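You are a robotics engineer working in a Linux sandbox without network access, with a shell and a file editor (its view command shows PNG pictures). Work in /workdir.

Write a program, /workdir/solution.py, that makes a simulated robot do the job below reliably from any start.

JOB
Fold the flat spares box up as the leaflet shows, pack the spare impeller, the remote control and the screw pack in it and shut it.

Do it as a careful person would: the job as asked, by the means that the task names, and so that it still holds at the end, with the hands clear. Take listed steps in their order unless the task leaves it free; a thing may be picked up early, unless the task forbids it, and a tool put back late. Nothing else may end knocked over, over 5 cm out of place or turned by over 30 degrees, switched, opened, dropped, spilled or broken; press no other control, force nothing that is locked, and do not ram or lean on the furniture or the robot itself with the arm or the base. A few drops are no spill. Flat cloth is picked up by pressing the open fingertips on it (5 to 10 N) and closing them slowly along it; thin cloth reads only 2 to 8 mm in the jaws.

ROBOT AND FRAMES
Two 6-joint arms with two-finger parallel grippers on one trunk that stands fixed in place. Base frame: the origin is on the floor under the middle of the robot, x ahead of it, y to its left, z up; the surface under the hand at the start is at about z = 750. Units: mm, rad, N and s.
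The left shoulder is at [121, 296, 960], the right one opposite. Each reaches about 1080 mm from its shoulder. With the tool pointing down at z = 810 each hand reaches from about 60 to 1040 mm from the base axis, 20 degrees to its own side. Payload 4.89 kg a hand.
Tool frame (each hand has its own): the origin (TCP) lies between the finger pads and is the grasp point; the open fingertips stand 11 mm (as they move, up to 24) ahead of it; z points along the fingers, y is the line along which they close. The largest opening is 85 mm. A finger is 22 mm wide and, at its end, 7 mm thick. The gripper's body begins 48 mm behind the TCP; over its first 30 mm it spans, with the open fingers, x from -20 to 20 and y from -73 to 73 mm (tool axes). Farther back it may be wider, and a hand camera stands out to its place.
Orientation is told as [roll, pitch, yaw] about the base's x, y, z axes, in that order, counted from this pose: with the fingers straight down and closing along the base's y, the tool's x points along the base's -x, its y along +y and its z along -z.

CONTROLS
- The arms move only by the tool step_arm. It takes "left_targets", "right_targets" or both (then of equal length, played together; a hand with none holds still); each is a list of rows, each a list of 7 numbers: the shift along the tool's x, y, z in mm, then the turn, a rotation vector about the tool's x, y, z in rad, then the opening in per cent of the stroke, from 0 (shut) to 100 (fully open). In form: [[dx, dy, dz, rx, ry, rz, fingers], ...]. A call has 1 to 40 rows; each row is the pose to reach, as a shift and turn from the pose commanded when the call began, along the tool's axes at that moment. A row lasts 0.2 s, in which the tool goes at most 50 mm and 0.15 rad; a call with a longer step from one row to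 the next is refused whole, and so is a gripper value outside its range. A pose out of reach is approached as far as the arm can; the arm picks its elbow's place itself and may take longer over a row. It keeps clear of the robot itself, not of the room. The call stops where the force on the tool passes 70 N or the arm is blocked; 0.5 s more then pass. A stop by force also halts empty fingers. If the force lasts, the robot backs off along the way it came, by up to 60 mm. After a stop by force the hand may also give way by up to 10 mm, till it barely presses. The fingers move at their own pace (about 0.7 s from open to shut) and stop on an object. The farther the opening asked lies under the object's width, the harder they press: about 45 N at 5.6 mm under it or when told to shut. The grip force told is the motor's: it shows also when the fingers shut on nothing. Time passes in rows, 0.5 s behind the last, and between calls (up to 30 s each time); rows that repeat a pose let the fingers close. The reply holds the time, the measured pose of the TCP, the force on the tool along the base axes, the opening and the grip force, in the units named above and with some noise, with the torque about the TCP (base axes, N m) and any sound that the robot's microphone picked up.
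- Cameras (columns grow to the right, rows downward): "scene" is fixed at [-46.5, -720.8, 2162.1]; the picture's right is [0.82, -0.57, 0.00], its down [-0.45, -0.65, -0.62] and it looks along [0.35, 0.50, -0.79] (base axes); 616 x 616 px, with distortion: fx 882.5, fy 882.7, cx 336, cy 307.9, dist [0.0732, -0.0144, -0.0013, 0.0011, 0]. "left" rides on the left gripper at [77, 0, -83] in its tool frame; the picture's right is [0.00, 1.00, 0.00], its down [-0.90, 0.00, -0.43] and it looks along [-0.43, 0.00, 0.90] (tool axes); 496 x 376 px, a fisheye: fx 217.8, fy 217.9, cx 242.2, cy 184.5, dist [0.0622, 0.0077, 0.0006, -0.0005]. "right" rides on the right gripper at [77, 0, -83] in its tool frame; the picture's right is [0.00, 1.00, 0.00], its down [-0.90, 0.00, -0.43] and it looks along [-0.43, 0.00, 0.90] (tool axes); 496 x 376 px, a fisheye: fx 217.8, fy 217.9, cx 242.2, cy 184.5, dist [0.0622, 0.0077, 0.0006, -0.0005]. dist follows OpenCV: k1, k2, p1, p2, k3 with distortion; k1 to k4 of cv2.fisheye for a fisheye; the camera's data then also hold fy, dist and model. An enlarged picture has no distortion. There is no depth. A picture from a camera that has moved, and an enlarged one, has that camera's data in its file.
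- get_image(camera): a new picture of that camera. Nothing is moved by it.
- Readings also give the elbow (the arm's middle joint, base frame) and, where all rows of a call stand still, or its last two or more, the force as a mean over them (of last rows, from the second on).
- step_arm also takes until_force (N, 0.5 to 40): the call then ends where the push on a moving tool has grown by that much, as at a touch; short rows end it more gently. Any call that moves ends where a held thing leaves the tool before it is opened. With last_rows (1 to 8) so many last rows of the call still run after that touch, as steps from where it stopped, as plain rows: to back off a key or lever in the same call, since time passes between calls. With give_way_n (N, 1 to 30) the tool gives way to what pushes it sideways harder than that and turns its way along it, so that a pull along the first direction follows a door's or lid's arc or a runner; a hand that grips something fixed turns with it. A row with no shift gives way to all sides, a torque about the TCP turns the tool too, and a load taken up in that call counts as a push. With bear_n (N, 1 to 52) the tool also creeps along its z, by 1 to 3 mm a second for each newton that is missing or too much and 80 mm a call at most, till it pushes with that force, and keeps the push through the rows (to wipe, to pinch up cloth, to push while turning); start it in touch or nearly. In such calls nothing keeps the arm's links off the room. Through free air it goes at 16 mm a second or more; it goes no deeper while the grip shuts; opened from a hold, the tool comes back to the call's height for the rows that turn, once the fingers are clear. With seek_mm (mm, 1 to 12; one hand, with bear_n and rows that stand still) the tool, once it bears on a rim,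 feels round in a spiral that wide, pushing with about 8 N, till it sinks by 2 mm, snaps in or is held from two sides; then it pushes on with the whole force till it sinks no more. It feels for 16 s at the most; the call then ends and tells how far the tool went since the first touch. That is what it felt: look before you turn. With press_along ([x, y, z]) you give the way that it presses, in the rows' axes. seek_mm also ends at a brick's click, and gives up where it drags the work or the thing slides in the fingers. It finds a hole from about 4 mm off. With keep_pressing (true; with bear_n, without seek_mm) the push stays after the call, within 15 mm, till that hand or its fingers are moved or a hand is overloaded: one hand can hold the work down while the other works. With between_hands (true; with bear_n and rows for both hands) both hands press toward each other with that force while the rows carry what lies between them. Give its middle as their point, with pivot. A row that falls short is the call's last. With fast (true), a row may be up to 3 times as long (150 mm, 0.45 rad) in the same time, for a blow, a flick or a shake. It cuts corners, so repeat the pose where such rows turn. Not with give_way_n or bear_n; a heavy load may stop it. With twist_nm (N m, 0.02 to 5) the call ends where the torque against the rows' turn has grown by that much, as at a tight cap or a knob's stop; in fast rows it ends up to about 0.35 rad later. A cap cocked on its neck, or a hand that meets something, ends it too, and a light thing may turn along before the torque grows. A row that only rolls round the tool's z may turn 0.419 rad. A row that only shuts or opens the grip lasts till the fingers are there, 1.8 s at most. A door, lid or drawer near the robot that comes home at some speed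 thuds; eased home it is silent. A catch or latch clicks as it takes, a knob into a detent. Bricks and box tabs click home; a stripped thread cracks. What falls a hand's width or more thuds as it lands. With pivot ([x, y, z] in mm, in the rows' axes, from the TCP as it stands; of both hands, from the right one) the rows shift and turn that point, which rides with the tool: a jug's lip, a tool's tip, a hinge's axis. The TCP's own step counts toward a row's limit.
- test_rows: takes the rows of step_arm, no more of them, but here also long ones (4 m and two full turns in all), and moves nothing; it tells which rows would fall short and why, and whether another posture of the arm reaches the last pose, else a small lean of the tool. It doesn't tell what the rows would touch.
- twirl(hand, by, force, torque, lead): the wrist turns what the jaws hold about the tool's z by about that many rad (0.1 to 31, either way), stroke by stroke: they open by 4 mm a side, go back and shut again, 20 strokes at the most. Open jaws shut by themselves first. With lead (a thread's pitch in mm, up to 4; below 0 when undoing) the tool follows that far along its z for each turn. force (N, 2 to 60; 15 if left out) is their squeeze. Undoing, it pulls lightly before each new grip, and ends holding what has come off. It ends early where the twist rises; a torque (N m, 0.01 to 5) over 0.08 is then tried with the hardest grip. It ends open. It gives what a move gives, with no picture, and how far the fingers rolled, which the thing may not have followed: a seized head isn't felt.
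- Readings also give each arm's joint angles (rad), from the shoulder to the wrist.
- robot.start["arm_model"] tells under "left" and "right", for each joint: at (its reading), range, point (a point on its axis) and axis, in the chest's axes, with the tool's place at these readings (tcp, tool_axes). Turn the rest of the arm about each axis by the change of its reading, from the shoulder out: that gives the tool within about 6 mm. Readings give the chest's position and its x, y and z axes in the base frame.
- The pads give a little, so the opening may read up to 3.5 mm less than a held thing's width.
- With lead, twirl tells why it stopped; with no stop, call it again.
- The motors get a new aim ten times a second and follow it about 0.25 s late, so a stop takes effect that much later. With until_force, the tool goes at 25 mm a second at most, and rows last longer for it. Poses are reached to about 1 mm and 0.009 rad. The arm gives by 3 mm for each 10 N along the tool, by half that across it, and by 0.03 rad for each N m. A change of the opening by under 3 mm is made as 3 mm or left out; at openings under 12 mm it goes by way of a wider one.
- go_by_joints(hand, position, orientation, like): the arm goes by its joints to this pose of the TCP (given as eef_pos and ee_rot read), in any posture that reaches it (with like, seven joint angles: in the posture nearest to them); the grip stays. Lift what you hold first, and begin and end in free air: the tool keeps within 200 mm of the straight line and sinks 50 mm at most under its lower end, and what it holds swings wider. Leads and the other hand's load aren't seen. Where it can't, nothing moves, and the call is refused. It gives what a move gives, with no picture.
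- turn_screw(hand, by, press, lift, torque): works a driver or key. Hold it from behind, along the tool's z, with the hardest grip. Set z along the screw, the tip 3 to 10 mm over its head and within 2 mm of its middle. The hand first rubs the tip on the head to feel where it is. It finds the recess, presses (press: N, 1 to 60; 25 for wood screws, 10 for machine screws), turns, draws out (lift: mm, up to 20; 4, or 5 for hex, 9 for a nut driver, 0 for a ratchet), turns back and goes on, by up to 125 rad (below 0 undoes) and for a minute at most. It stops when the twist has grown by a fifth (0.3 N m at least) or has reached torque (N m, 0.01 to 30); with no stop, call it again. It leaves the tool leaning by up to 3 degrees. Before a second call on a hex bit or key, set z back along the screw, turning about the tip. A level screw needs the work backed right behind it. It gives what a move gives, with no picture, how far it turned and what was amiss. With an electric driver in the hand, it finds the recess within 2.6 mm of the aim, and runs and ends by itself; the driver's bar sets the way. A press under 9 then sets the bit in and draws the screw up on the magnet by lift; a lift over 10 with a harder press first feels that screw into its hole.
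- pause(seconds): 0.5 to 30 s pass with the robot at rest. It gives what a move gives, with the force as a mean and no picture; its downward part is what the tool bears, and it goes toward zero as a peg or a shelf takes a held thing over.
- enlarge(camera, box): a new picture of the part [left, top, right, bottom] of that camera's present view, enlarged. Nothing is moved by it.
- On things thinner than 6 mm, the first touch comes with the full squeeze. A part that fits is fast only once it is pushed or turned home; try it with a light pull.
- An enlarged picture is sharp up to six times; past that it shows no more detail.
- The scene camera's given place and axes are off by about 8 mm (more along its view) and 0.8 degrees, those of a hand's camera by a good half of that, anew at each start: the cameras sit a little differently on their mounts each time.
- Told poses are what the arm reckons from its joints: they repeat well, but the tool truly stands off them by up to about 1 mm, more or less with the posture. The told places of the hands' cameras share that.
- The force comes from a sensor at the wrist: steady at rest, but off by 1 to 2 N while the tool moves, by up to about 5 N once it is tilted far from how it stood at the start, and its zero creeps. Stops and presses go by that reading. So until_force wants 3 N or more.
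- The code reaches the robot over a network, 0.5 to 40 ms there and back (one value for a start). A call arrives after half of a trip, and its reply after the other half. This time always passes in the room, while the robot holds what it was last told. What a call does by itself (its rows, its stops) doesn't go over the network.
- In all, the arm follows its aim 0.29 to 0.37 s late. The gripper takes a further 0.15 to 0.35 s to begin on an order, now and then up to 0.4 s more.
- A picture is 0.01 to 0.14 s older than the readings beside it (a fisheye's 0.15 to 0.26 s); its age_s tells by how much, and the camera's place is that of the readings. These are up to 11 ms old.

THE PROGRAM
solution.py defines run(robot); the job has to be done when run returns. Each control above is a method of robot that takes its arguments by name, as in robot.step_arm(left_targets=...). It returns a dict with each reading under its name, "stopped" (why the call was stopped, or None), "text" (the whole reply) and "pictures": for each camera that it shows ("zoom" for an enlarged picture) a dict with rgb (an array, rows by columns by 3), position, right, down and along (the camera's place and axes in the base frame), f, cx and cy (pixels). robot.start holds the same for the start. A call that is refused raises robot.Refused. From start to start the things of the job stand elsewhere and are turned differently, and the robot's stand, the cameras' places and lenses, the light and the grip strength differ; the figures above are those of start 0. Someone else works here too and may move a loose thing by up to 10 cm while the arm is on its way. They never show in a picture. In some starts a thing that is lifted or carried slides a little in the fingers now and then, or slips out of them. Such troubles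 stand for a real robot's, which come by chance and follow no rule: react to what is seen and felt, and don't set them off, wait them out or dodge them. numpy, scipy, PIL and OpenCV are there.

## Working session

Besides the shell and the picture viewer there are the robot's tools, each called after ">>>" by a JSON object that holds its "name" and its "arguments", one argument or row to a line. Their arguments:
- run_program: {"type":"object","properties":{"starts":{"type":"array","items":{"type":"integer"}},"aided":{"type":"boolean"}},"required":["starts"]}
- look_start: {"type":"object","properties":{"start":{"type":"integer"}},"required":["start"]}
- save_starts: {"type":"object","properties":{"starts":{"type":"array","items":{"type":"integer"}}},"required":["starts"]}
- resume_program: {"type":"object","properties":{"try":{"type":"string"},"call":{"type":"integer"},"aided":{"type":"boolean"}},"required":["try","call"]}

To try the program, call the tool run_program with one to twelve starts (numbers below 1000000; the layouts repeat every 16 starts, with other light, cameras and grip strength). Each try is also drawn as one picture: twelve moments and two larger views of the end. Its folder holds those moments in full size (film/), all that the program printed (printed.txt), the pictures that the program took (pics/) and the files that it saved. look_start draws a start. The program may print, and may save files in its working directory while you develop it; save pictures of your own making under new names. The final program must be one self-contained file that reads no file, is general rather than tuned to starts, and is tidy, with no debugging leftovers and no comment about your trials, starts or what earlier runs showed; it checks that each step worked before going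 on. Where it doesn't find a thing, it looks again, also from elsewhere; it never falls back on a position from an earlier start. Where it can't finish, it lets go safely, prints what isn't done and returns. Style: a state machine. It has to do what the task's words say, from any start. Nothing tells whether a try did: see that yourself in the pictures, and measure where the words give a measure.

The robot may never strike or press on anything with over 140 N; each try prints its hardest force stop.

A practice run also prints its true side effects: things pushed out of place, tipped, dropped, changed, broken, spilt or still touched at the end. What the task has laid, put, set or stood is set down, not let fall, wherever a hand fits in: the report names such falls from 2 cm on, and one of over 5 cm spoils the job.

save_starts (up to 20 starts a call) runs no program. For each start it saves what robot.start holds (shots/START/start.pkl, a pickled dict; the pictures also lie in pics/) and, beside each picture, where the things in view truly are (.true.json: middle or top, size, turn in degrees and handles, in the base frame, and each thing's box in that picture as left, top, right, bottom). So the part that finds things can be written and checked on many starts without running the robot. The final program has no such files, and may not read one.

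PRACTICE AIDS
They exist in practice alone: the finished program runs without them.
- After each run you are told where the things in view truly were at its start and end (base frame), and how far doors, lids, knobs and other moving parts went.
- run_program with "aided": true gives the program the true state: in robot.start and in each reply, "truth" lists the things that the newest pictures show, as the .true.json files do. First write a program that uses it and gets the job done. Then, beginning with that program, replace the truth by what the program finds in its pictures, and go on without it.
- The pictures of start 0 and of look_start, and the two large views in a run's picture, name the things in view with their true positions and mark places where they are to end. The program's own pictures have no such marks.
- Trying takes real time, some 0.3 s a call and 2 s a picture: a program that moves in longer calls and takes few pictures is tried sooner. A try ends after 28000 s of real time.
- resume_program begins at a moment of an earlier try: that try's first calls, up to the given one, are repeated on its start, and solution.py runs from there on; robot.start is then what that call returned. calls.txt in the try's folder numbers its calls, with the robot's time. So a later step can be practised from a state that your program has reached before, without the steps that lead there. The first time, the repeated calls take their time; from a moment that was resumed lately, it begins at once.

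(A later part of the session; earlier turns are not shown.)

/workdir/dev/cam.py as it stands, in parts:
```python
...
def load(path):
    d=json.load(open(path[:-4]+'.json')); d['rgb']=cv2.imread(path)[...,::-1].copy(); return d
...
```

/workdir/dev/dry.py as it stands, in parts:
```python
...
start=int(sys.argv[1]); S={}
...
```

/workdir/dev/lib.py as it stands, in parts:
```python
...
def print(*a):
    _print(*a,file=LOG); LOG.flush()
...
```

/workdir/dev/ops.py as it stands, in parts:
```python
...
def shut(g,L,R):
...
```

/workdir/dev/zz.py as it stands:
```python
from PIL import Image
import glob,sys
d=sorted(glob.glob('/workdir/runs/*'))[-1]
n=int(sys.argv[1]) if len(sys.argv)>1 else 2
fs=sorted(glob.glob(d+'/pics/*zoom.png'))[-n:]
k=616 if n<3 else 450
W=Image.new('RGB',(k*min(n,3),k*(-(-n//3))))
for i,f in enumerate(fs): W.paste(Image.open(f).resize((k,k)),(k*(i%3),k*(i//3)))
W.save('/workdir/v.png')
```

```bash
cd /workdir && cat dev/ops.py dev/steps.py dev/m9.py dev/build.py
```

```text
def drag(g,goal):
    L,R=g.L,g.R
    for _ in range(2):
        g.look('scene','left','right'); g.B=B=true_box(g.last); st(g,'drag')
        turn=goal.yaw-B.yaw
        if abs(turn)<3 and np.linalg.norm(goal.c-B.c)<15: break
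        sign={L:1,R:-1} if turn>0 else {L:-1,R:1}
        m0=B.p(0,68,0); m1=goal.p(0,68,0)
        k={h:round(((160 if h is L else 200)-B.yaw-turn/2)/90) for h in (L,R)}
        def at(h,f,out,z):
            yaw=B.yaw+turn*f
            x,y=np.array((134,150.3) if k[h]%2 else (131,146))+out*np.array([.9,.45])
            return (m0+(m1-m0)*f+rz(yaw)@[sign[h]*x,y-68,z],np.array([yaw+90*k[h],0,0]),0)
        g.play({h:h.path(at(h,0,11,100),at(h,0,11,8)) for h in (L,R)})
        for h in (L,R): h.touch(at(h,0,11,-5)[0])
        z={h:B.loc(h.tip)[2]-2.5 for h in (L,R)}; F0={h:h.force[2]-1 for h in (L,R)}
        n=math.ceil(max(abs(turn)/25,np.linalg.norm(m1-m0)/60))
        g.play({h:h.path(at(h,0,11,z[h]),at(h,0,0,z[h]),v=4) for h in (L,R)})
        for i in range(n):
            g.play({h:h.path(*[at(h,(i+f)/n,0,z[h]) for f in np.linspace(.1,1,10)]) for h in (L,R)})
            print(L.force,R.force)
            for h in (L,R): z[h]+=np.clip((h.force[2]-F0[h]-7)/4,-1.5,1.5)
        g.play({h:h.path(at(h,1,8,z[h]+2),at(h,1,8,120)) for h in (L,R)})
def hold(g,h,x,y,o,force=28):
    B=g.B
    h.go((B.p(x,y,110),o,0),B.p(x,y,12))
    h.touch(B.p(x,y,-5)); h.press(force)
def release(g,h,up=110):
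    h.go(h.aim+[0,0,up]); h.sync()
def across(o,toward):
    y=attitude(o)[:,1]; return y*np.sign(y@toward)
class Edge:
    """A flat panel's free edge, taken with the inner face of the outer finger."""
    def __init__(s,g,h,hinge,out,length,az,gap=55):
        s.g,s.h,s.length,s.gap=g,h,length,gap; s.B=B=g.B; s.hinge=np.array([*hinge,0.]); s.out=np.array([*out,0.])
        s.o=B.o(az,*(s.out[:2]*6.5)); s.y=across(s.o,-B.d(*s.out))*gap/2; s.z0=0; s.du=0
    def at(s,u,z): return s.B.p(*(s.hinge+s.out*(u+s.du)+[0,0,z+s.z0]))+s.y
    def crack(s,to,N=18):
        g,h,at,length=s.g,s.h,s.at,s.length
        h.go((at(length+8,100),s.o,s.gap),at(length+8,8))
        h.touch(at(length+8,-6)); s.z0=s.B.loc(h.tip-s.y)[2]; F0=h.force
        h.go(at(length+8,-2),at(length-6,-2),at(length-6,-.8),v=3)
        s.du=np.clip((h.force-F0)@s.B.d(*s.out)/2.3-6,-6,4); sq=N/2.3
        def arc(a): return at((length-sq)*cosd(a)+1.5*sind(a),(length-sq*.7)*sind(a)-.8)
        h.go(arc(0),arc(0)); st(g,f'z0 {s.z0:.1f} du {s.du:.1f}',h)
        h.go(*[arc(a) for a in np.arange(3,to+1,3)],*[None]*4); st(g,'crack',h)
        h.go(*[arc(a) for a in np.arange(to,16,-8)],at(length+5,10),at(length+5,.5),v=10); st(g,'set',h)
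def fold_wall(g,h,hinge,out,length,az,over,gap=40,secs=7):
    e=Edge(g,h,hinge,out,length,az,gap); e.crack(33); at=e.at
    def pt(a):
        if a<=90: return at(length*cosd(a)+1.5*sind(a)-np.interp(a,[12,35,60],[5,4,0]),max(0.5,length*sind(a)-10))
        r=length-11
        return at(r*cosd(a)+1.5*sind(a),1+r*sind(a)-1.5*cosd(a))
    h.go(pt(12),pt(12),v=4)
    h.go(*[pt(a) for a in np.linspace(15,45,11)]); st(g,'45',h)
    h.go(*[pt(a) for a in np.linspace(49,over,20)]); g.wait(secs); st(g,'over',h)
    back=max(45,min(90,over*.67-20)); h.go(*[pt(a) for a in np.linspace(over,back,5)],at(length*cosd(back)+14,length-8),at(length*cosd(back)+14,110)); st(g,'rest',h)
def chain(t1,t23,r):
    """(y,z) of the point on the inner wall's outer face, r from its crease"""
    p=np.array([-81.5,1.5])
    for l,a in ((53.2,t1),(6.6,t1+t23/2),(r,t1+t23)): p=p+l*np.array([-cosd(a),sind(a)])
    return p+1.5*np.array([-sind(a),-cosd(a)])
def jaw(B,O,lean,gap):
    """waypoint with the outer fingertip at (y,z)=O"""
    return (B.p(0,O[0]+gap/2*cosd(lean),O[1]+gap/2*sind(lean)),B.o(180,0,-lean),gap)
def raise_front(g,h):
    e=Edge(g,h,(0,-138),(0,-1),54.7,180,36); e.crack(48); B=g.B
    def pt(t1,t23,sq,lean):
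        tilt=t1+t23
        if tilt<90+lean: y,z=chain(t1,t23,51.4)+[sq,0]-10*np.array([-sind(lean),cosd(lean)])
        else: y,z=chain(t1,t23,41.4)+[0,7*max(0,sind(tilt-180+lean))*0+7*sind(lean)*(tilt>170)]
        return jaw(B,(y-e.du,max(z,.5)+e.z0),lean,36)
    h.go(pt(0,11,3,6.5),pt(0,11,3,6.5),v=4); st(g,'under',h)
    K=np.array([(0,11,3,6.5),(6,22,3,6.5),(15,35,3,6.5),(30,42,2,6.5),(50,42,0,10),(70,40,0,18),(86,38,0,22)])
    W=[pt(*(a+(b-a)*f)) for a,b in zip(K,K[1:]) for f in np.linspace(0,1,6)[1:]]
    h.go(*W); g.wait(2); st(g,'raised',h)
    h.go(*W[-2:-12:-2],jaw(B,(-150,95),20,36),jaw(B,(-170,115),20,36),jaw(B,(-170,115),20,0)); st(g,'rest',h)
def curl_front(g,h):
    B=g.B
    def pt(y,z,lean=0): return (B.p(0,y,z),B.o(90,0,-lean),0)
    h.go(pt(-178,100),v=25); F0=h.force
    h.go(pt(-155,82),pt(-120,92),pt(-85,95),pt(-64,92),v=10); st(g,'up',h)
    h.go(*[pt(*k) for k in [(-63,84),(-66,75),(-71,65),(-73,60)]],v=3); st(g,'top',h)
    h.go(pt(-55,59),pt(-38,57),v=4); st(g,'slid',h)
    K=[np.array([-75+11,55.5])+(r*np.array([cosd(a),-sind(a)])+1.5*np.array([sind(a),cosd(a)])) for a,r in ((15,29),(30,31),(45,33),(60,33),(70,33),(80,33),(90,33))]
    h.go(*[pt(*k) for k in K],v=3); st(g,'rolled',h)
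    K=[K[-1]+[-3,0],K[-1]+[-9,0]]+[K[-1]+[-10-d/4,-d] for d in (6,12,15,18,21,24)]
    for i,k in enumerate(K):
        h.go(pt(*k),v=3); st(g,str(np.round(k)),h)
        if np.linalg.norm(h.force-F0)>50: break
    g.zoom(g.B.p(0,-40,0))
    h.go(pt(-45,max(20,k[1])),pt(-35,70),pt(-70,120),v=12)
    st(g,'rest',h)
def fold_ear(g,h,sx,sy,side,over,o,secs=6):
    B=g.B; z=18
    def pt(a,r=38,clear=0):
        along=np.array([-sx*sind(a),sy*cosd(a),0]); normal=np.array([sx*cosd(a),sy*sind(a),0])
        n=attitude(o).T@B.d(*normal)
        half=max(11*abs(n[0])+7*abs(n[1]),7*abs(n[0])+12.5*abs(n[1]))
        return B.p(*(np.array([sx*(101.5+30*cosd(side)),sy*78.3,z])+along*r+normal*(half+1.5+clear)))
    h.go((pt(-12,46,12)+[0,0,80],o,0),pt(-12,46,12))
    def arc(a): return pt(a,np.interp(a,[40,110],[46,34]))
    h.go(*[arc(a) for a in np.linspace(-12,90,14)]); st(g,'ear90',h)
    h.go(*[arc(a) for a in np.linspace(90,over,10)]); g.wait(secs); st(g,'over',h)
    h.go(*[arc(a) for a in np.linspace(over,65,9)],arc(65)+[0,0,80]); st(g,'rest',h)
def nudge(g,h,sx,y,o):
    B=g.B
    h.go((B.p(sx*135,y,95),o,0),B.p(sx*135,y,44),B.p(sx*122,y,44))
    h.go(B.p(sx*113.5,y,44),None,None,v=4); st(g,'nudge',h)
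    h.go(B.p(sx*124,y,44),v=2); h.go(B.p(sx*130,y,44),B.p(sx*130,y,130)); st(g,'rest',h)
def hold_top(g,h,lean=45,force=30):
    B=g.B; y=-79.5+11*cosd(lean); z=56+11*sind(lean)
    h.go((B.p(0,y,z+50),B.o(90,0,-lean),0),B.p(0,y,z+8))
    h.touch(B.p(0,y,z-10)); h.press(force)
def flap_grip(B,a,lf,up,gap):
    d=a+lf; p=np.array([81.5,1.5])+207.3*np.array([cosd(a),sind(a)])+up*np.array([cosd(d),sind(d)])
    return (B.p(0,*p),B.o(180,0,90-d),gap)
def lift_lid(g,h,lf=64,to=88):
    B=g.B
    h.go(flap_grip(B,0,lf,110,36),flap_grip(B,0,lf,22,36)); h.go(flap_grip(B,0,lf,22,0)); st(g,'grip',h)
    h.go(*[flap_grip(B,a,lf,22,0) for a in np.linspace(2,to,30)]); g.wait(3); g.look('scene'); st(g,'lifted',h)
    h.go(*[flap_grip(B,a,lf,22,0) for a in np.linspace(to,42,10)])
    h.go(flap_grip(B,42,lf,22,36)); h.go(flap_grip(B,42,lf,80,36)); g.look('scene'); st(g,'rest',h)
def on_lid(bw,lid,r):
    a=bw+lid
    return np.array([81.5+53.2*cosd(bw)+r*cosd(a)+1.5*sind(a),1.5+53.2*sind(bw)+r*sind(a)-1.5*cosd(a)])
HULL=np.array([(sx*x,sy*y,-z) for x,y,z in ((11,7,0),(7,12.5,6.5)) for sx in (1,-1) for sy in (1,-1)])
def lid_pt(B,bw,lid,r,lean,az=270,clear=0):
    """shut fingers behind the lid"""
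    a=bw+lid; o=B.o(az,0,lean); n=np.array([sind(a),-cosd(a)])
    if a<90-lean: p=on_lid(bw,lid,154.5)+np.array([cosd(lean),-sind(lean)])*(11+clear)-np.array([sind(lean),cosd(lean)])*np.interp(a,[30,70],[28,21])
    else: p=on_lid(bw,lid,r)+n*(clear+(HULL@attitude(o).T@B.d(0,*n)).max())
    return (B.p(0,*p),o,0)
def astride(B,lid,gap=62,lean=None,r=52):
    """one finger on the lid, the other behind the back wall"""
    U=on_lid(90,lid,r)
    if lean is None: lean=np.degrees(np.arccos((83-U[0])/gap))
    return (B.p(0,*(U+gap/2*np.array([cosd(lean),-sind(lean)]))),B.o(180,0,lean),gap)
def tween(K,n):
    K=np.array(K,float); return [a+(b-a)*f for a,b in zip(K,K[1:]) for f in np.linspace(0,1,n+1)[1:]]
def flap_pt(B,lid,d,r,clear=0):
    p=np.array([81.5-153.1*sind(lid),54.7+153.1*cosd(lid)])+r*np.array([cosd(d),sind(d)])+clear*np.array([sind(d),-cosd(d)])
    return (B.p(0,p[0]-10,p[1]-4.6),B.o(90,0,-25),0)
def shut(g,L,R):
    B=g.B; p=lid_pt(B,30,0,0,35,270,30)
    R.go((p[0]+[0,0,130],*p[1:]),p); R.go(lid_pt(B,30,0,0,35,270,5),v=8)
    R.go(*[lid_pt(B,*k) for k in tween([(30,0,132,35),(50,2,132,28),(70,6,132,18),(88,10,132,15)],6)]); g.look('scene'); st(g,'up',R)
    R.go(*[lid_pt(B,*k) for k in tween([(88,10,132,15,270),(90,17,95,20,270),(90,25,60,25,270),(90,42,55,30,225),(90,57,52,30,180)],7)]); g.look('scene'); st(g,'57',R)
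    assert truth(g.last).get('lid',{'now':0})['now']<70
    R.go(*[astride(B,57,gap,30) for gap in np.linspace(12,62,12)],None,None); R.go(astride(B,57),w=2); st(g,'astride',R)
    g.zoom(B.p(0,0,60),230)
    L.go(L.aim+B.d(0,-8,16)); L.sync(); L.go(B.p(0,-135,85)); st(g,'free',L)
    g.play({R:R.path(astride(B,66),v=2),L:L.path(flap_pt(B,66,205,60,10),flap_pt(B,66,205,35,10),v=20)}); g.look('scene'); st(g,'66',L)
    L.go(*[flap_pt(B,66,d,35) for d in np.linspace(215,264,12)]); st(g,'tucked',L); st(g,'',R)
    K=tween([(66,264,35),(73,267,27),(78,268,18)],5)
    g.play({R:R.path(*[astride(B,k[0]) for k in K]),L:L.path(*[flap_pt(B,*k) for k in K])}); st(g,'78',L); st(g,'',R)
    L.go(B.p(0,-100,72),B.p(0,-150,110)); st(g,'away',R)
    g.zoom(B.p(0,0,60),230)
    for a in (83,88,91,94,97):
        R.go(astride(B,a),v=2); st(g,str(a),R)
        if R.force[2]>20: break
    g.wait(6); st(g,'held',R)
    R.go(R.aim+B.d(0,6,12),v=2); st(g,'off',R)
    R.go(R.aim+B.d(0,40,80)); g.wait(20); g.look('scene','right'); st(g,'end',R)
    g.zoom(B.p(0,0,60),230)
def sides(g,L,R):
    B=g.B
    g.play({L:L.path((B.p(0,-120,130),(135,0,0))),R:R.path((B.p(0,200,130),(270,0,0)))})
    for sx in (-1,1):
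        hold(g,L,-sx*60,-25,B.o(180,0,-28))
        g.look('left'); g.B=B=true_box(g.last)
        R.go(B.p(sx*135,200,130))
        fold_wall(g,R,(sx*101.5,20),(sx,0),53.2,270,156)
        R.go(B.p(sx*100,200,130))
        release(g,L)
    L.go((B.p(-120,-130,130),(180,0,0)))
def front(g,L,R):
    hold(g,R,0,45,g.B.o(180,0,35))
    g.look('right'); g.B=B=true_box(g.last)
    for sx in (-1,1): fold_ear(g,L,sx,-1,87,140,B.o(180))
    raise_front(g,L)
    for sx in (1,-1): nudge(g,L,sx,-55,B.o(180))
    L.go(B.p(-100,-170,130)); curl_front(g,L)
def back(g,L,R):
    release(g,R); R.go((g.B.p(0,200,130),(180,0,0)))
    hold_top(g,L); st(g,'seated',L)
    g.look('left','right'); g.B=B=true_box(g.last)
    for sx in (-1,1): fold_ear(g,R,sx,1,88,145,B.o(180))
    release(g,L)
def lid_parts(g,L,R):
    B=g.B
    R.go((B.p(0,330,130),(180,0,0)))
    hold(g,L,0,148,B.o(90,0,-31)); g.look('left','right'); g.B=B=true_box(g.last)
    fold_wall(g,R,(0,287.8),(0,1),44.2,180,116,secs=3)
    R.go((B.p(0,340,130),(270,0,0))); release(g,L)
    for sx in (-1,1):
        hold(g,L,-sx*50,200,B.o(180,0,-28))
        g.look('left','right'); g.B=B=true_box(g.last)
        R.go(B.p(sx*135,340,130))
        fold_wall(g,R,(sx*97,245),(sx,0),45,270,161)
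        R.go(B.p(sx*100,340,130))
        release(g,L)
    hold_top(g,L)
    g.look('left','right'); g.B=B=true_box(g.last)
    lift_lid(g,R)
def main(g,L,R):
    g.look('scene','left','right'); g.B=B=true_box(g.last)
    release(g,L); lid_parts(g,L,R)
    shut(g,L,R)
import sys,pickle
start=int(sys.argv[1]); d=pickle.load(open(f'shots/{start}/start.pkl','rb'))
sc={k:(v.tolist() if hasattr(v,'tolist') else v) for k,v in d['pictures']['scene'].items() if k!='rgb'}
src=open('dev/lib.py').read()+f"MODEL={d['arm_model']!r}\nSCENE={{k:np.array(v) for k,v in {sc!r}.items()}}\n"+open('dev/ops.py').read()+open('dev/steps.py').read()+open(sys.argv[2]).read()
src+='''
def run(robot):
    import traceback
    g=Rig(robot)
    try: main(g,g.L,g.R)
    except Exception: print(traceback.format_exc()[-600:]); g.zoom(g.B.p(0,30,0),230); g.look('left','right')
'''
open('solution.py','w').write(src)
```

>>> {"name": "resume_program", "arguments": {
  "try": "032_start3",
  "call": 127,
  "aided": true
}}

```text
start 3: the program ran to its end; ended at 490 s after 104 calls; force stops 0; side effects: none; picture: runs/040_start3/film.png
truly, at the start (base frame, mm): flat spares box middle [619.0, 110.0, 751.0], turned 156.0 degrees; spare impeller middle [980.0, 269.0, 760.0], turned -56.0 degrees; flat spares box inside top [618.0, 108.0, 753.0], turned 156.0 degrees; remote control middle [641.0, 405.0, 758.0], turned -117.0 degrees; screw pack middle [742.0, 425.0, 760.0], turned 108.0 degrees; flat spares box right front ear middle [545.0, 260.0, 751.0], turned to -0.0 degrees (shut 90.0, open 0.0); flat spares box lid middle [533.0, -83.0, 751.0], turned to 0.0 degrees (shut 90.0, open 0.0); flat spares box back wall middle [575.0, 11.0, 751.0], turned to -0.0 degrees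 (shut 90.0, open 0.0); flat spares box left lid wing middle [639.0, -134.0, 751.0], turned to 0.0 degrees (shut 90.0, open 0.0); flat spares box right lid wing middle [425.0, -39.0, 751.0], turned to 0.0 degrees (shut 90.0, open 0.0); flat spares box left back ear middle [692.0, -40.0, 751.0], turned to 0.0 degrees (shut 90.0, open 0.0); flat spares box lid flap middle [493.0, -173.0, 751.0], turned to 0.0 degrees (shut 90.0, open 0.0); flat spares box right back ear middle [458.0, 64.0, 751.0], turned to 0.0 degrees (shut 90.0, open 0.0); flat spares box inner wall middle [687.0, 263.0, 751.0], turned to -0.0 degrees (shut 90.0, open 0.0); flat spares box wall top middle [675.0, 236.0, 751.0], turned to -0.0 degrees (shut 90.0, open 0.0); flat spares box front wall middle [663.0, 209.0, 751.0], turned to -0.0 degrees (shut 90.0, open 0.0)
truly, at the end (base frame, mm): flat spares box middle [623.0, -117.0, 752.0], turned -179.0 degrees; spare impeller middle [980.0, 269.0, 760.0], turned -56.0 degrees; flat spares box inside top [623.0, -118.0, 753.0], turned -179.0 degrees; remote control middle [641.0, 405.0, 758.0], turned -117.0 degrees; screw pack middle [742.0, 425.0, 760.0], turned 108.0 degrees; flat spares box wall top middle [621.0, -38.0, 805.0], turned to 80.4 degrees (shut 90.0, open 0.0); flat spares box back wall middle [625.0, -199.0, 778.0], turned to 88.0 degrees (shut 90.0, open 0.0); flat spares box front wall middle [621.0, -35.0, 778.0], turned to 89.5 degrees (shut 90.0, open 0.0); flat spares box inner wall middle [621.0, -42.0, 780.0], turned to 98.7 degrees (shut 90.0, open 0.0); flat spares box right back ear middle [552.0, -197.0, 778.0], turned to 89.5 degrees (shut 90.0, open 0.0); flat spares box lid flap middle [621.0, -47.0, 776.0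], turned to 85.3 degrees (shut 90.0, open 0.0); flat spares box lid middle [623.0, -124.0, 801.0], turned to 94.5 degrees (shut 90.0, open 0.0); flat spares box left back ear middle [697.0, -193.0, 778.0], turned to 89.5 degrees (shut 90.0, open 0.0); flat spares box right lid wing middle [527.0, -123.0, 781.0], turned to 92.8 degrees (shut 90.0, open 0.0); flat spares box left lid wing middle [719.0, -119.0, 781.0], turned to 91.8 degrees (shut 90.0, open 0.0); flat spares box right side middle [521.0, -119.0, 778.0], turned to 89.7 degrees (shut 90.0, open 0.0)
truly, parts that move: flat spares box right front ear turns from 90 (shut) to 0 (open) degrees: -0 at the start, -0 to 90.3 on the way, 89.6 at the end; flat spares box lid turns from 90 (shut) to 0 (open) degrees: 0 at the start, 0 to 94.5 on the way, 94.5 at the end; flat spares box back wall turns from 90 (shut) to 0 (open) degrees: -0 at the start, -0.1 to 90.5 on the way, 88 at the end; flat spares box left lid wing turns from 90 (shut) to 0 (open) degrees: 0 at the start, 0 to 155.1 on the way, 91.8 at the end; flat spares box right lid wing turns from 90 (shut) to 0 (open) degrees: 0 at the start, 0 to 156.8 on the way, 92.8 at the end; flat spares box left back ear turns from 90 (shut) to 0 (open) degrees: 0 at the start, -12.5 to 147.3 on the way, 89.5 at the end; flat spares box lid flap turns from 90 (shut) to 0 (open) degrees: 0 at the start, 0 to 111.3 on the way, 85.3 at the end; flat spares box right back ear turns from 90 (shut) to 0 (open) degrees: 0 at the start, -12.6 to 144.2 on the way, 89.5 at the end
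```

```bash
cd /workdir && d=$(ls -d runs/* | tail -1); cat $d/log.txt; python3 dev/zz.py 3
```

```text
z0 0.8 du 0.2 t=285 [ -0.1 310.7   3.2] F [-1.3 16.8 -0.5] iw=99 lbe=87 ls=89 rbe=85 rs=89 wt=80 box(620,-117,1;181,t0)
crack    t=289 [ -0.1 304.2  25.3] F [ 0.1 13.8  3.2] iw=99 lbe=87 ls=89 lf=30 rbe=85 rs=89 wt=80 box(620,-117,1;181,t0)
set      t=291 [  0.7 317.4   3.7] F [ 0.5 -0.3 -0.6] iw=99 lbe=87 ls=89 lf=13 rbe=85 rs=89 wt=80 box(620,-117,1;181,t0)
45       t=295 [  0.1 299.8  24.6] F [0.8 6.4 0.2] iw=99 lbe=87 ls=89 lf=42 rbe=85 rs=89 wt=80 box(620,-117,1;181,t0)
over     t=303 [ -0.  255.4  35.8] F [-1.2  2.4  1.6] iw=99 lbe=87 ls=89 lf=111 rbe=85 rs=89 wt=80 box(620,-117,1;181,t0)
rest     t=305 [  0.3 305.8 113.3] F [ 0.3  0.4 -0.7] iw=99 lbe=87 ls=89 lf=62 rbe=85 rs=89 wt=80 box(620,-117,1;181,t0)
z0 1.1 du -0.1 t=325 [-120.   244.6    3.8] F [-17.6  -1.2  -0.2] iw=99 lbe=87 llw=2 ls=89 lf=62 rbe=85 rs=89 wt=80 box(620,-117,1;181,t0)
crack    t=328 [-113.3  244.9   25.8] F [-11.9  -0.4   1.4] iw=99 lbe=87 llw=31 ls=89 lf=62 rbe=85 rs=89 wt=80 box(620,-117,1;181,t0)
set      t=330 [-127.1  244.9    4. ] F [-1.5 -0.8  0.9] iw=99 lbe=87 llw=13 ls=89 lf=62 rbe=85 rs=89 wt=80 box(620,-117,1;181,t0)
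45       t=334 [-109.4  244.9   24.7] F [-6.  -2.8 -1.6] iw=99 lbe=87 llw=42 ls=89 lf=62 rbe=85 rs=89 wt=80 box(620,-117,1;181,t0)
over     t=347 [-46.7 244.9  18.8] F [-1.  -0.9  4.1] iw=99 lbe=87 llw=155 ls=89 lf=62 rbe=85 rs=89 wt=80 box(620,-117,1;181,t0)
rest     t=349 [-93.3 245.4 113.3] F [-0.9 -0.6  0. ] iw=99 lbe=87 llw=92 ls=89 lf=62 rbe=85 rs=89 wt=80 box(620,-117,1;181,t0)
z0 0.8 du -0.5 t=365 [120.4 245.3   2.4] F [17.5  0.5  5.9] iw=99 lbe=87 llw=92 ls=89 lf=62 rbe=85 rs=89 wt=80 box(620,-117,1;181,t0)
crack    t=369 [114.1 245.7  22.9] F [15.3  4.2  1.6] iw=99 lbe=87 llw=92 ls=89 lf=62 rbe=85 rlw=27 rs=89 wt=80 box(622,-117,1;181,t0)
set      t=372 [126.8 245.2   3.8] F [ 0.4  0.6 -0.5] iw=99 lbe=87 llw=92 ls=89 lf=62 rbe=85 rlw=11 rs=89 wt=80 box(622,-117,1;181,t0)
45       t=376 [110.1 244.6  24.2] F [ 7.1 -0.3 -0.8] iw=99 lbe=87 llw=92 ls=89 lf=62 rbe=85 rlw=39 rs=89 wt=80 box(622,-117,1;181,t0)
over     t=388 [ 44.8 244.5  18.2] F [0.7 1.9 2.8] iw=99 lbe=87 llw=92 ls=89 lf=62 rbe=85 rlw=157 rs=89 wt=80 box(622,-117,1;181,t0)
rest     t=390 [ 93.4 244.9 113.7] F [ 0.8  1.2 -1. ] iw=99 lbe=87 llw=92 ls=89 lf=62 rbe=85 rlw=93 rs=89 wt=80 box(622,-117,1;181,t0)
grip     t=405 [  0.4 297.7  22.3] F [ 1.8 -2.2  1. ] fw=90 iw=99 lbe=87 llw=92 ls=89 lf=63 rbe=85 rlw=93 rs=89 wt=80 box(622,-117,1;181,t0)
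lifted   t=415 [  0.3  69.7 220.7] F [-7.6  1.   1.5] bw=79 fw=90 lbe=89 llw=92 ls=89 lid=10 lf=62 rbe=89 rlw=93 rs=89 wt=80 box(622,-118,2;181,t1)
rest     t=420 [  0.5 214.5 218.6] F [-0.7 -0.2  0.3] fw=90 iw=99 lbe=87 llw=92 ls=89 lf=62 rbe=85 rlw=93 rs=89 wt=80 box(622,-118,1;181,t0)
up       t=431 [  1.1  77.  188.3] F [ 0.3  0.9 -1.1] bw=90 fw=90 iw=99 llw=92 ls=89 lid=7 lf=62 rbe=90 rlw=93 rs=89 wt=80 box(623,-118,1;181,t0)
57       t=437 [-0.  42.9 92.1] F [0.5 1.4 1.1] bw=90 fw=90 iw=99 lbe=90 llw=92 lid=48 lf=62 rbe=90 rlw=93 rs=89 wt=80 box(623,-118,0;181,t0)
astride  t=443 [ 0.2 61.2 64.5] F [-0.8  2.3  0.1] bw=90 fw=90 iw=99 lbe=90 llw=92 lid=54 lf=62 rbe=90 rlw=93 rs=89 wt=80 box(623,-118,0;181,t0)
free     t=444 [   0.1 -134.9   85.9] F [ 2.9  1.8 -2.2] bw=90 fw=90 iw=99 lbe=90 llw=92 lid=53 lf=62 rbe=90 rfe=90 rlw=93 wt=80 box(623,-117,0;181,t0)
66       t=446 [   0.  -103.5  107.1] F [ 1.9  0.8 -1.8] bw=90 fw=90 iw=99 lbe=90 llw=92 lid=62 lf=62 rbe=90 rfe=90 rlw=93 wt=80 box(623,-115,0;181,t0)
tucked   t=449 [ -0.4 -72.5  78.2] F [ 2.4 -1.6 -0.9] bw=88 fw=90 iw=99 lbe=90 llw=92 lid=65 lf=107 rbe=90 rfe=90 rlw=93 wt=80 box(623,-117,0;181,t0)
         t=449 [ 0.  59.2 59.3] F [-0.7  2.5  0.2] bw=88 fw=90 iw=99 lbe=90 llw=92 lid=65 lf=107 rbe=90 rfe=90 rlw=93 wt=80 box(623,-117,0;181,t0)
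78       t=452 [  0.1 -79.2  64.4] F [ 2.1 -2.1 -1.3] bw=89 fw=90 iw=99 lbe=90 llw=92 lid=74 lf=101 rbe=90 rfe=90 rlw=93 wt=80 box(623,-117,0;181,t0)
         t=452 [-0.1 57.5 53.3] F [-0.   3.3  4.4] bw=89 fw=90 iw=99 lbe=90 llw=92 lid=74 lf=101 rbe=90 rfe=90 rlw=93 wt=80 box(623,-117,0;181,t0)
away     t=453 [-0.2 57.2 52.9] F [-0.3  2.7  3.6] bw=89 fw=90 lbe=90 llw=92 ls=89 lid=74 lf=96 rbe=90 rlw=93 rs=89 wt=80 box(623,-117,0;181,t0)
83       t=454 [-0.  57.  48.6] F [-0.3  0.6  2.2] bw=88 fw=90 lbe=90 llw=92 ls=89 lid=81 lf=94 rbe=90 rlw=93 rs=89 wt=80 box(623,-117,0;181,t0)
88       t=455 [ 0.  56.8 43.6] F [0.  0.9 2.2] bw=88 fw=90 lbe=90 llw=92 ls=89 lid=87 lf=92 rbe=89 rlw=93 rs=89 wt=80 box(623,-117,0;181,t0)
91       t=456 [-0.3 56.7 42. ] F [0.7 0.4 2.9] bw=88 fw=90 lbe=90 llw=92 ls=89 lid=89 lf=90 rbe=90 rlw=93 rs=89 wt=80 box(623,-117,0;181,t0)
94       t=457 [-0.2 56.7 39.3] F [1.  0.7 2.5] bw=88 fw=90 lbe=90 llw=92 ls=89 lid=92 lf=88 rbe=90 rlw=93 rs=89 wt=80 box(623,-117,0;181,t0)
97       t=458 [-0.2 56.2 36.5] F [0.  0.7 3.8] bw=88 fw=90 iw=99 lbe=90 llw=92 ls=90 lid=94 rbe=90 rlw=93 rs=90 wt=80 box(623,-117,0;181,t0)
held     t=465 [-0.2 56.3 36.5] F [-0.2  0.8  3.5] bw=88 fw=90 iw=99 lbe=90 llw=92 ls=90 lid=94 rbe=90 rlw=93 rs=90 wt=80 box(623,-117,0;181,t0)
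off      t=468 [ 0.1 62.2 46.7] F [ 0.2  0.9 -0.9] bw=88 fw=90 iw=99 lbe=90 llw=92 ls=90 lid=94 rbe=90 rlw=93 rs=90 wt=80 box(623,-117,1;181,t0)
end      t=490 [  1.  102.8 126.7] F [-0.3  0.8 -1.3] bw=88 fw=90 iw=99 lbe=90 llw=92 lid=94 lf=85 rbe=90 rfe=90 rlw=93 wt=80 box(623,-117,1;181,t0)
```

View /workdir/v.png

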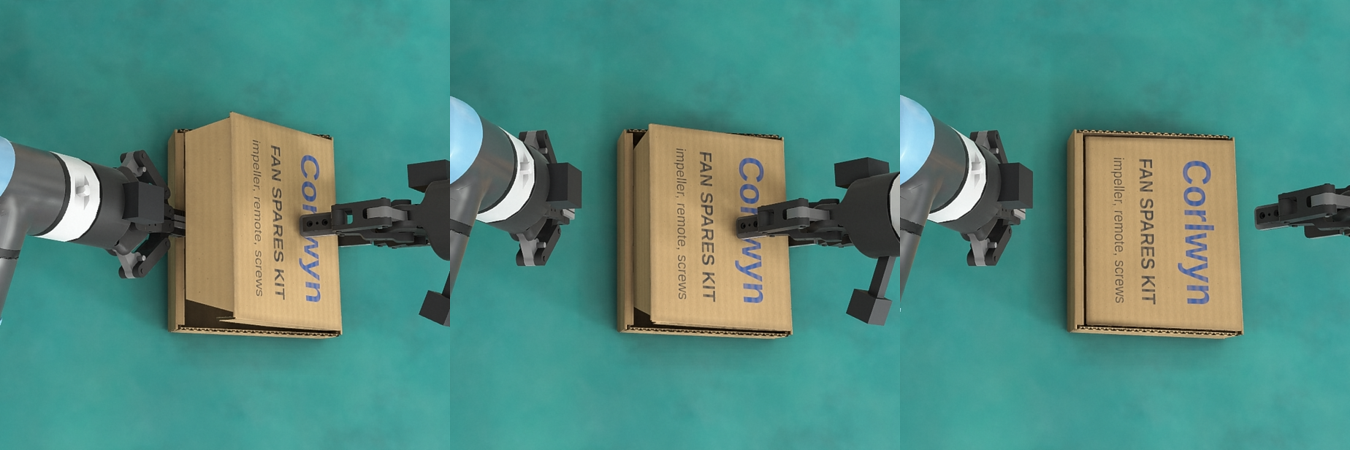

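```bash
cd /workdir
cat dev/cam.py; cat dev/dry.py; python3 - <<'E'
import json,pickle
for s in (0,3):
    for c in ('scene','left'):
        T=json.load(open(f'shots/{s}/pics/000_{c}.true.json'))['things']
        for t in T:
            if not t['name'].startswith('flat spares box '): print(s,c,t)
d=pickle.load(open('shots/0/start.pkl','rb')); print(d.keys()); print({k:(v if k!='rgb' else v.shape) for k,v in d['pictures']['left'].items()})
E
python3 - <<'E'
from PIL import Image
W=Image.new('RGB',(496*4,376*4))
for s in range(16): W.paste(Image.open(f'/workdir/shots/{s}/pics/000_left.png'),(496*(s%4),376*(s//4)))
W.save('/workdir/v.png')
E
```

```text
import numpy as np, cv2, json
def load(path):
    d=json.load(open(path[:-4]+'.json')); d['rgb']=cv2.imread(path)[...,::-1].copy(); return d
def project(p,P):
    P=np.asarray(P,float); d=P-np.array(p['position'])
    x=d@np.array(p['right']); y=d@np.array(p['down']); z=d@np.array(p['along'])
    k=p.get('dist'); fy=p.get('fy',p['f'])
    if p.get('model')=='fisheye':
        r=np.hypot(x,y)+1e-9; t=np.arctan2(r,z); td=t*(1+k[0]*t**2+k[1]*t**4+k[2]*t**6+k[3]*t**8)
        u,v=x/r*td,y/r*td
    else:
        u,v=x/z,y/z
        if k is not None:
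            r2=u*u+v*v; g=1+k[0]*r2+k[1]*r2**2+k[4]*r2**3
            u,v=u*g+2*k[2]*u*v+k[3]*(r2+2*u*u),v*g+k[2]*(r2+2*v*v)+2*k[3]*u*v
    return np.stack([p['cx']+p['f']*u,p['cy']+fy*v],-1)
def rectify(p,c,yaw,xr,yr,res,z=753):
    xs=np.arange(xr[0],xr[1],res); ys=np.arange(yr[1],yr[0],-res)
    X,Y=np.meshgrid(xs,ys); ca,sa=np.cos(yaw),np.sin(yaw)
    P=np.stack([c[0]+ca*X-sa*Y,c[1]+sa*X+ca*Y,np.full_like(X,z)],-1)
    uv=project(p,P).astype(np.float32)
    return cv2.remap(p['rgb'],uv[...,0],uv[...,1],cv2.INTER_CUBIC)
"""offline run of solution.py against an ideal kinematic robot (guard checks only)"""
import sys,pickle,numpy as np
from scipy.spatial.transform import Rotation as Rot
start=int(sys.argv[1]); S={}
exec(open('solution.py').read(),S)
d=pickle.load(open(f'shots/{start}/start.pkl','rb'))
class Fake:
    def __init__(s):
        s.start={k:v for k,v in d.items() if k!='pictures'}; s.s=dict(s.start); s.s['stopped']=None; s.s['text']=''; s.s['truth']=[]
        s.arms={n:S['Arm'](d['arm_model'][n],np.array([0,0,960.])) for n in ('left','right')}
    def step_arm(s,until_force=None,**kw):
        s.s=dict(s.s); s.s['stopped']=None; n=0
        for h,a in s.arms.items():
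            rows=kw.get(h+'_targets')
            if not rows: continue
            p=np.array(s.s[h+'_eef_pos'],float); R=Rot.from_euler('xyz',s.s[h+'_ee_rot']).as_matrix()@S['R0']
            Q=np.array(s.s[h+'_joint angles'],float); q=Q[a.k]; prev=np.zeros(6); n=len(rows)
            for r in rows:
                assert np.linalg.norm(np.array(r[:3])-prev[:3])<=50.01,'step'
                assert (Rot.from_rotvec(r[3:6])*Rot.from_rotvec(prev[3:]).inv()).magnitude()<=.1501,'turn'
                prev=np.array(r[:6]); P=p+R@r[:3]; RR=R@Rot.from_rotvec(r[3:6]).as_matrix(); q,e=a.ik(q,P,RR); gap=r[6]*.85
                low=(P+RR[:,2]*S['reach'](gap))[2]-abs(RR[2,1])*gap/2
                if until_force and low<750.5: P[2]+=750.5-low; s.s['stopped']='as was asked'; break
            Q[a.k]=q; s.s.update({h+'_eef_pos':P,h+'_ee_rot':Rot.from_matrix(RR@S['R0'].T).as_euler('xyz'),h+'_joint angles':Q,h+'_opening':gap})
        s.s['time']+=.2*n+.5
        return s.s
    def pause(s,seconds): s.s['time']+=seconds; return s.s
    def get_image(s,**k): return s.s
    enlarge=get_image
S['true_box']=lambda r:S['Box']([620,-120],180)
S['DRY']=True
S['st']=lambda g,tag,h=None:None
S['print']=print
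f=Fake()
if len(sys.argv)>2:
    def m0(g,L,R):
        B=g.B=S['Box']([620,-120],180); g.play({L:L.path((B.p(0,-150,130),(180,0,0),0)),R:R.path((B.p(0,45,3),B.o(180,0,35),0))})
        m1(g,L,R)
    m1=S['main']; S['main']=m0
S['run'](f); print('time',f.s['time'])
0 scene {'name': 'flat spares box', 'centre': [593.0, 72.0, 751.0], 'size': [203.0, 163.0, 3.0], 'yaw': 125.0, 'tilt': 0, 'foot_top_z': [750.0, 753.0], 'box': [292, 297, 419, 391]}
0 scene {'name': 'spare impeller', 'centre': [717.0, 354.0, 760.0], 'size': [102.0, 103.0, 20.0], 'yaw': 172.0, 'tilt': 0, 'foot_top_z': [750.0, 770.0], 'box': [306, 230, 313, 242]}
0 scene {'name': 'remote control', 'centre': [781.0, 533.0, 758.0], 'size': [36.0, 80.0, 17.0], 'yaw': 59.0, 'tilt': 0, 'foot_top_z': [750.0, 767.0], 'box': [286, 161, 322, 177]}
0 scene {'name': 'screw pack', 'centre': [572.0, 396.0, 760.0], 'size': [55.0, 38.0, 20.0], 'yaw': -139.0, 'tilt': 0, 'foot_top_z': [750.0, 770.0], 'box': [246, 229, 272, 257]}
0 left {'name': 'flat spares box', 'centre': [593.0, 72.0, 751.0], 'size': [203.0, 163.0, 3.0], 'yaw': 125.0, 'tilt': 0, 'foot_top_z': [750.0, 753.0], 'box': [8, 93, 90, 212]}
0 left {'name': 'spare impeller', 'centre': [717.0, 354.0, 760.0], 'size': [102.0, 103.0, 20.0], 'yaw': 172.0, 'tilt': 0, 'foot_top_z': [750.0, 770.0], 'box': [137, 195, 184, 235]}
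0 left {'name': 'remote control', 'centre': [781.0, 533.0, 758.0], 'size': [36.0, 80.0, 17.0], 'yaw': 59.0, 'tilt': 0, 'foot_top_z': [750.0, 767.0], 'box': [233, 227, 266, 260]}
0 left {'name': 'screw pack', 'centre': [572.0, 396.0, 760.0], 'size': [55.0, 38.0, 20.0], 'yaw': -139.0, 'tilt': 0, 'foot_top_z': [750.0, 770.0], 'box': [148, 125, 189, 166]}
3 scene {'name': 'flat spares box', 'centre': [619.0, 110.0, 751.0], 'size': [203.0, 163.0, 3.0], 'yaw': 156.0, 'tilt': 0, 'foot_top_z': [750.0, 753.0], 'box': [276, 301, 423, 458]}
3 scene {'name': 'spare impeller', 'centre': [980.0, 269.0, 760.0], 'size': [102.0, 103.0, 20.0], 'yaw': -56.0, 'tilt': 0, 'foot_top_z': [750.0, 770.0], 'box': [239, 141, 297, 197]}
3 scene {'name': 'remote control', 'centre': [641.0, 405.0, 758.0], 'size': [36.0, 80.0, 17.0], 'yaw': -117.0, 'tilt': 0, 'foot_top_z': [750.0, 767.0], 'box': [147, 326, 192, 377]}
3 scene {'name': 'screw pack', 'centre': [742.0, 425.0, 760.0], 'size': [55.0, 38.0, 20.0], 'yaw': 108.0, 'tilt': 0, 'foot_top_z': [750.0, 770.0], 'box': [145, 275, 186, 307]}
3 left {'name': 'flat spares box', 'centre': [619.0, 110.0, 751.0], 'size': [203.0, 163.0, 3.0], 'yaw': 156.0, 'tilt': 0, 'foot_top_z': [750.0, 753.0], 'box': [69, 118, 142, 233]}
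3 left {'name': 'spare impeller', 'centre': [980.0, 269.0, 760.0], 'size': [102.0, 103.0, 20.0], 'yaw': -56.0, 'tilt': 0, 'foot_top_z': [750.0, 770.0], 'box': [175, 287, 211, 313]}
3 left {'name': 'remote control', 'centre': [641.0, 405.0, 758.0], 'size': [36.0, 80.0, 17.0], 'yaw': -117.0, 'tilt': 0, 'foot_top_z': [750.0, 767.0], 'box': [218, 172, 252, 214]}
3 left {'name': 'screw pack', 'centre': [742.0, 425.0, 760.0], 'size': [55.0, 38.0, 20.0], 'yaw': 108.0, 'tilt': 0, 'foot_top_z': [750.0, 770.0], 'box': [230, 224, 261, 249]}
dict_keys(['stopped', 'text', 'time', 'left_eef_pos', 'left_ee_rot', 'left_force', 'left_torque', 'left_opening', 'left_finger_force', 'left_joint angles', 'left_elbow', 'right_eef_pos', 'right_ee_rot', 'right_force', 'right_torque', 'right_opening', 'right_finger_force', 'right_joint angles', 'right_elbow', 'chest position', 'chest axes', 'pictures', 'arm_model'])
{'position': array([ 478.4,  516.5, 1106.6]), 'right': array([7.0e-04, 1.0e+00, 1.5e-03]), 'down': array([ 0.9021, -0.0013,  0.4316]), 'along': array([ 0.4316,  0.0011, -0.9021]), 'f': 217.8, 'cx': 242.2, 'cy': 184.5, 'fy': 217.9, 'dist': array([ 0.0622,  0.0077,  0.0006, -0.0005]), 'model': 'fisheye', 'age_s': 0.162, 'rgb': (376, 496, 3)}
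```

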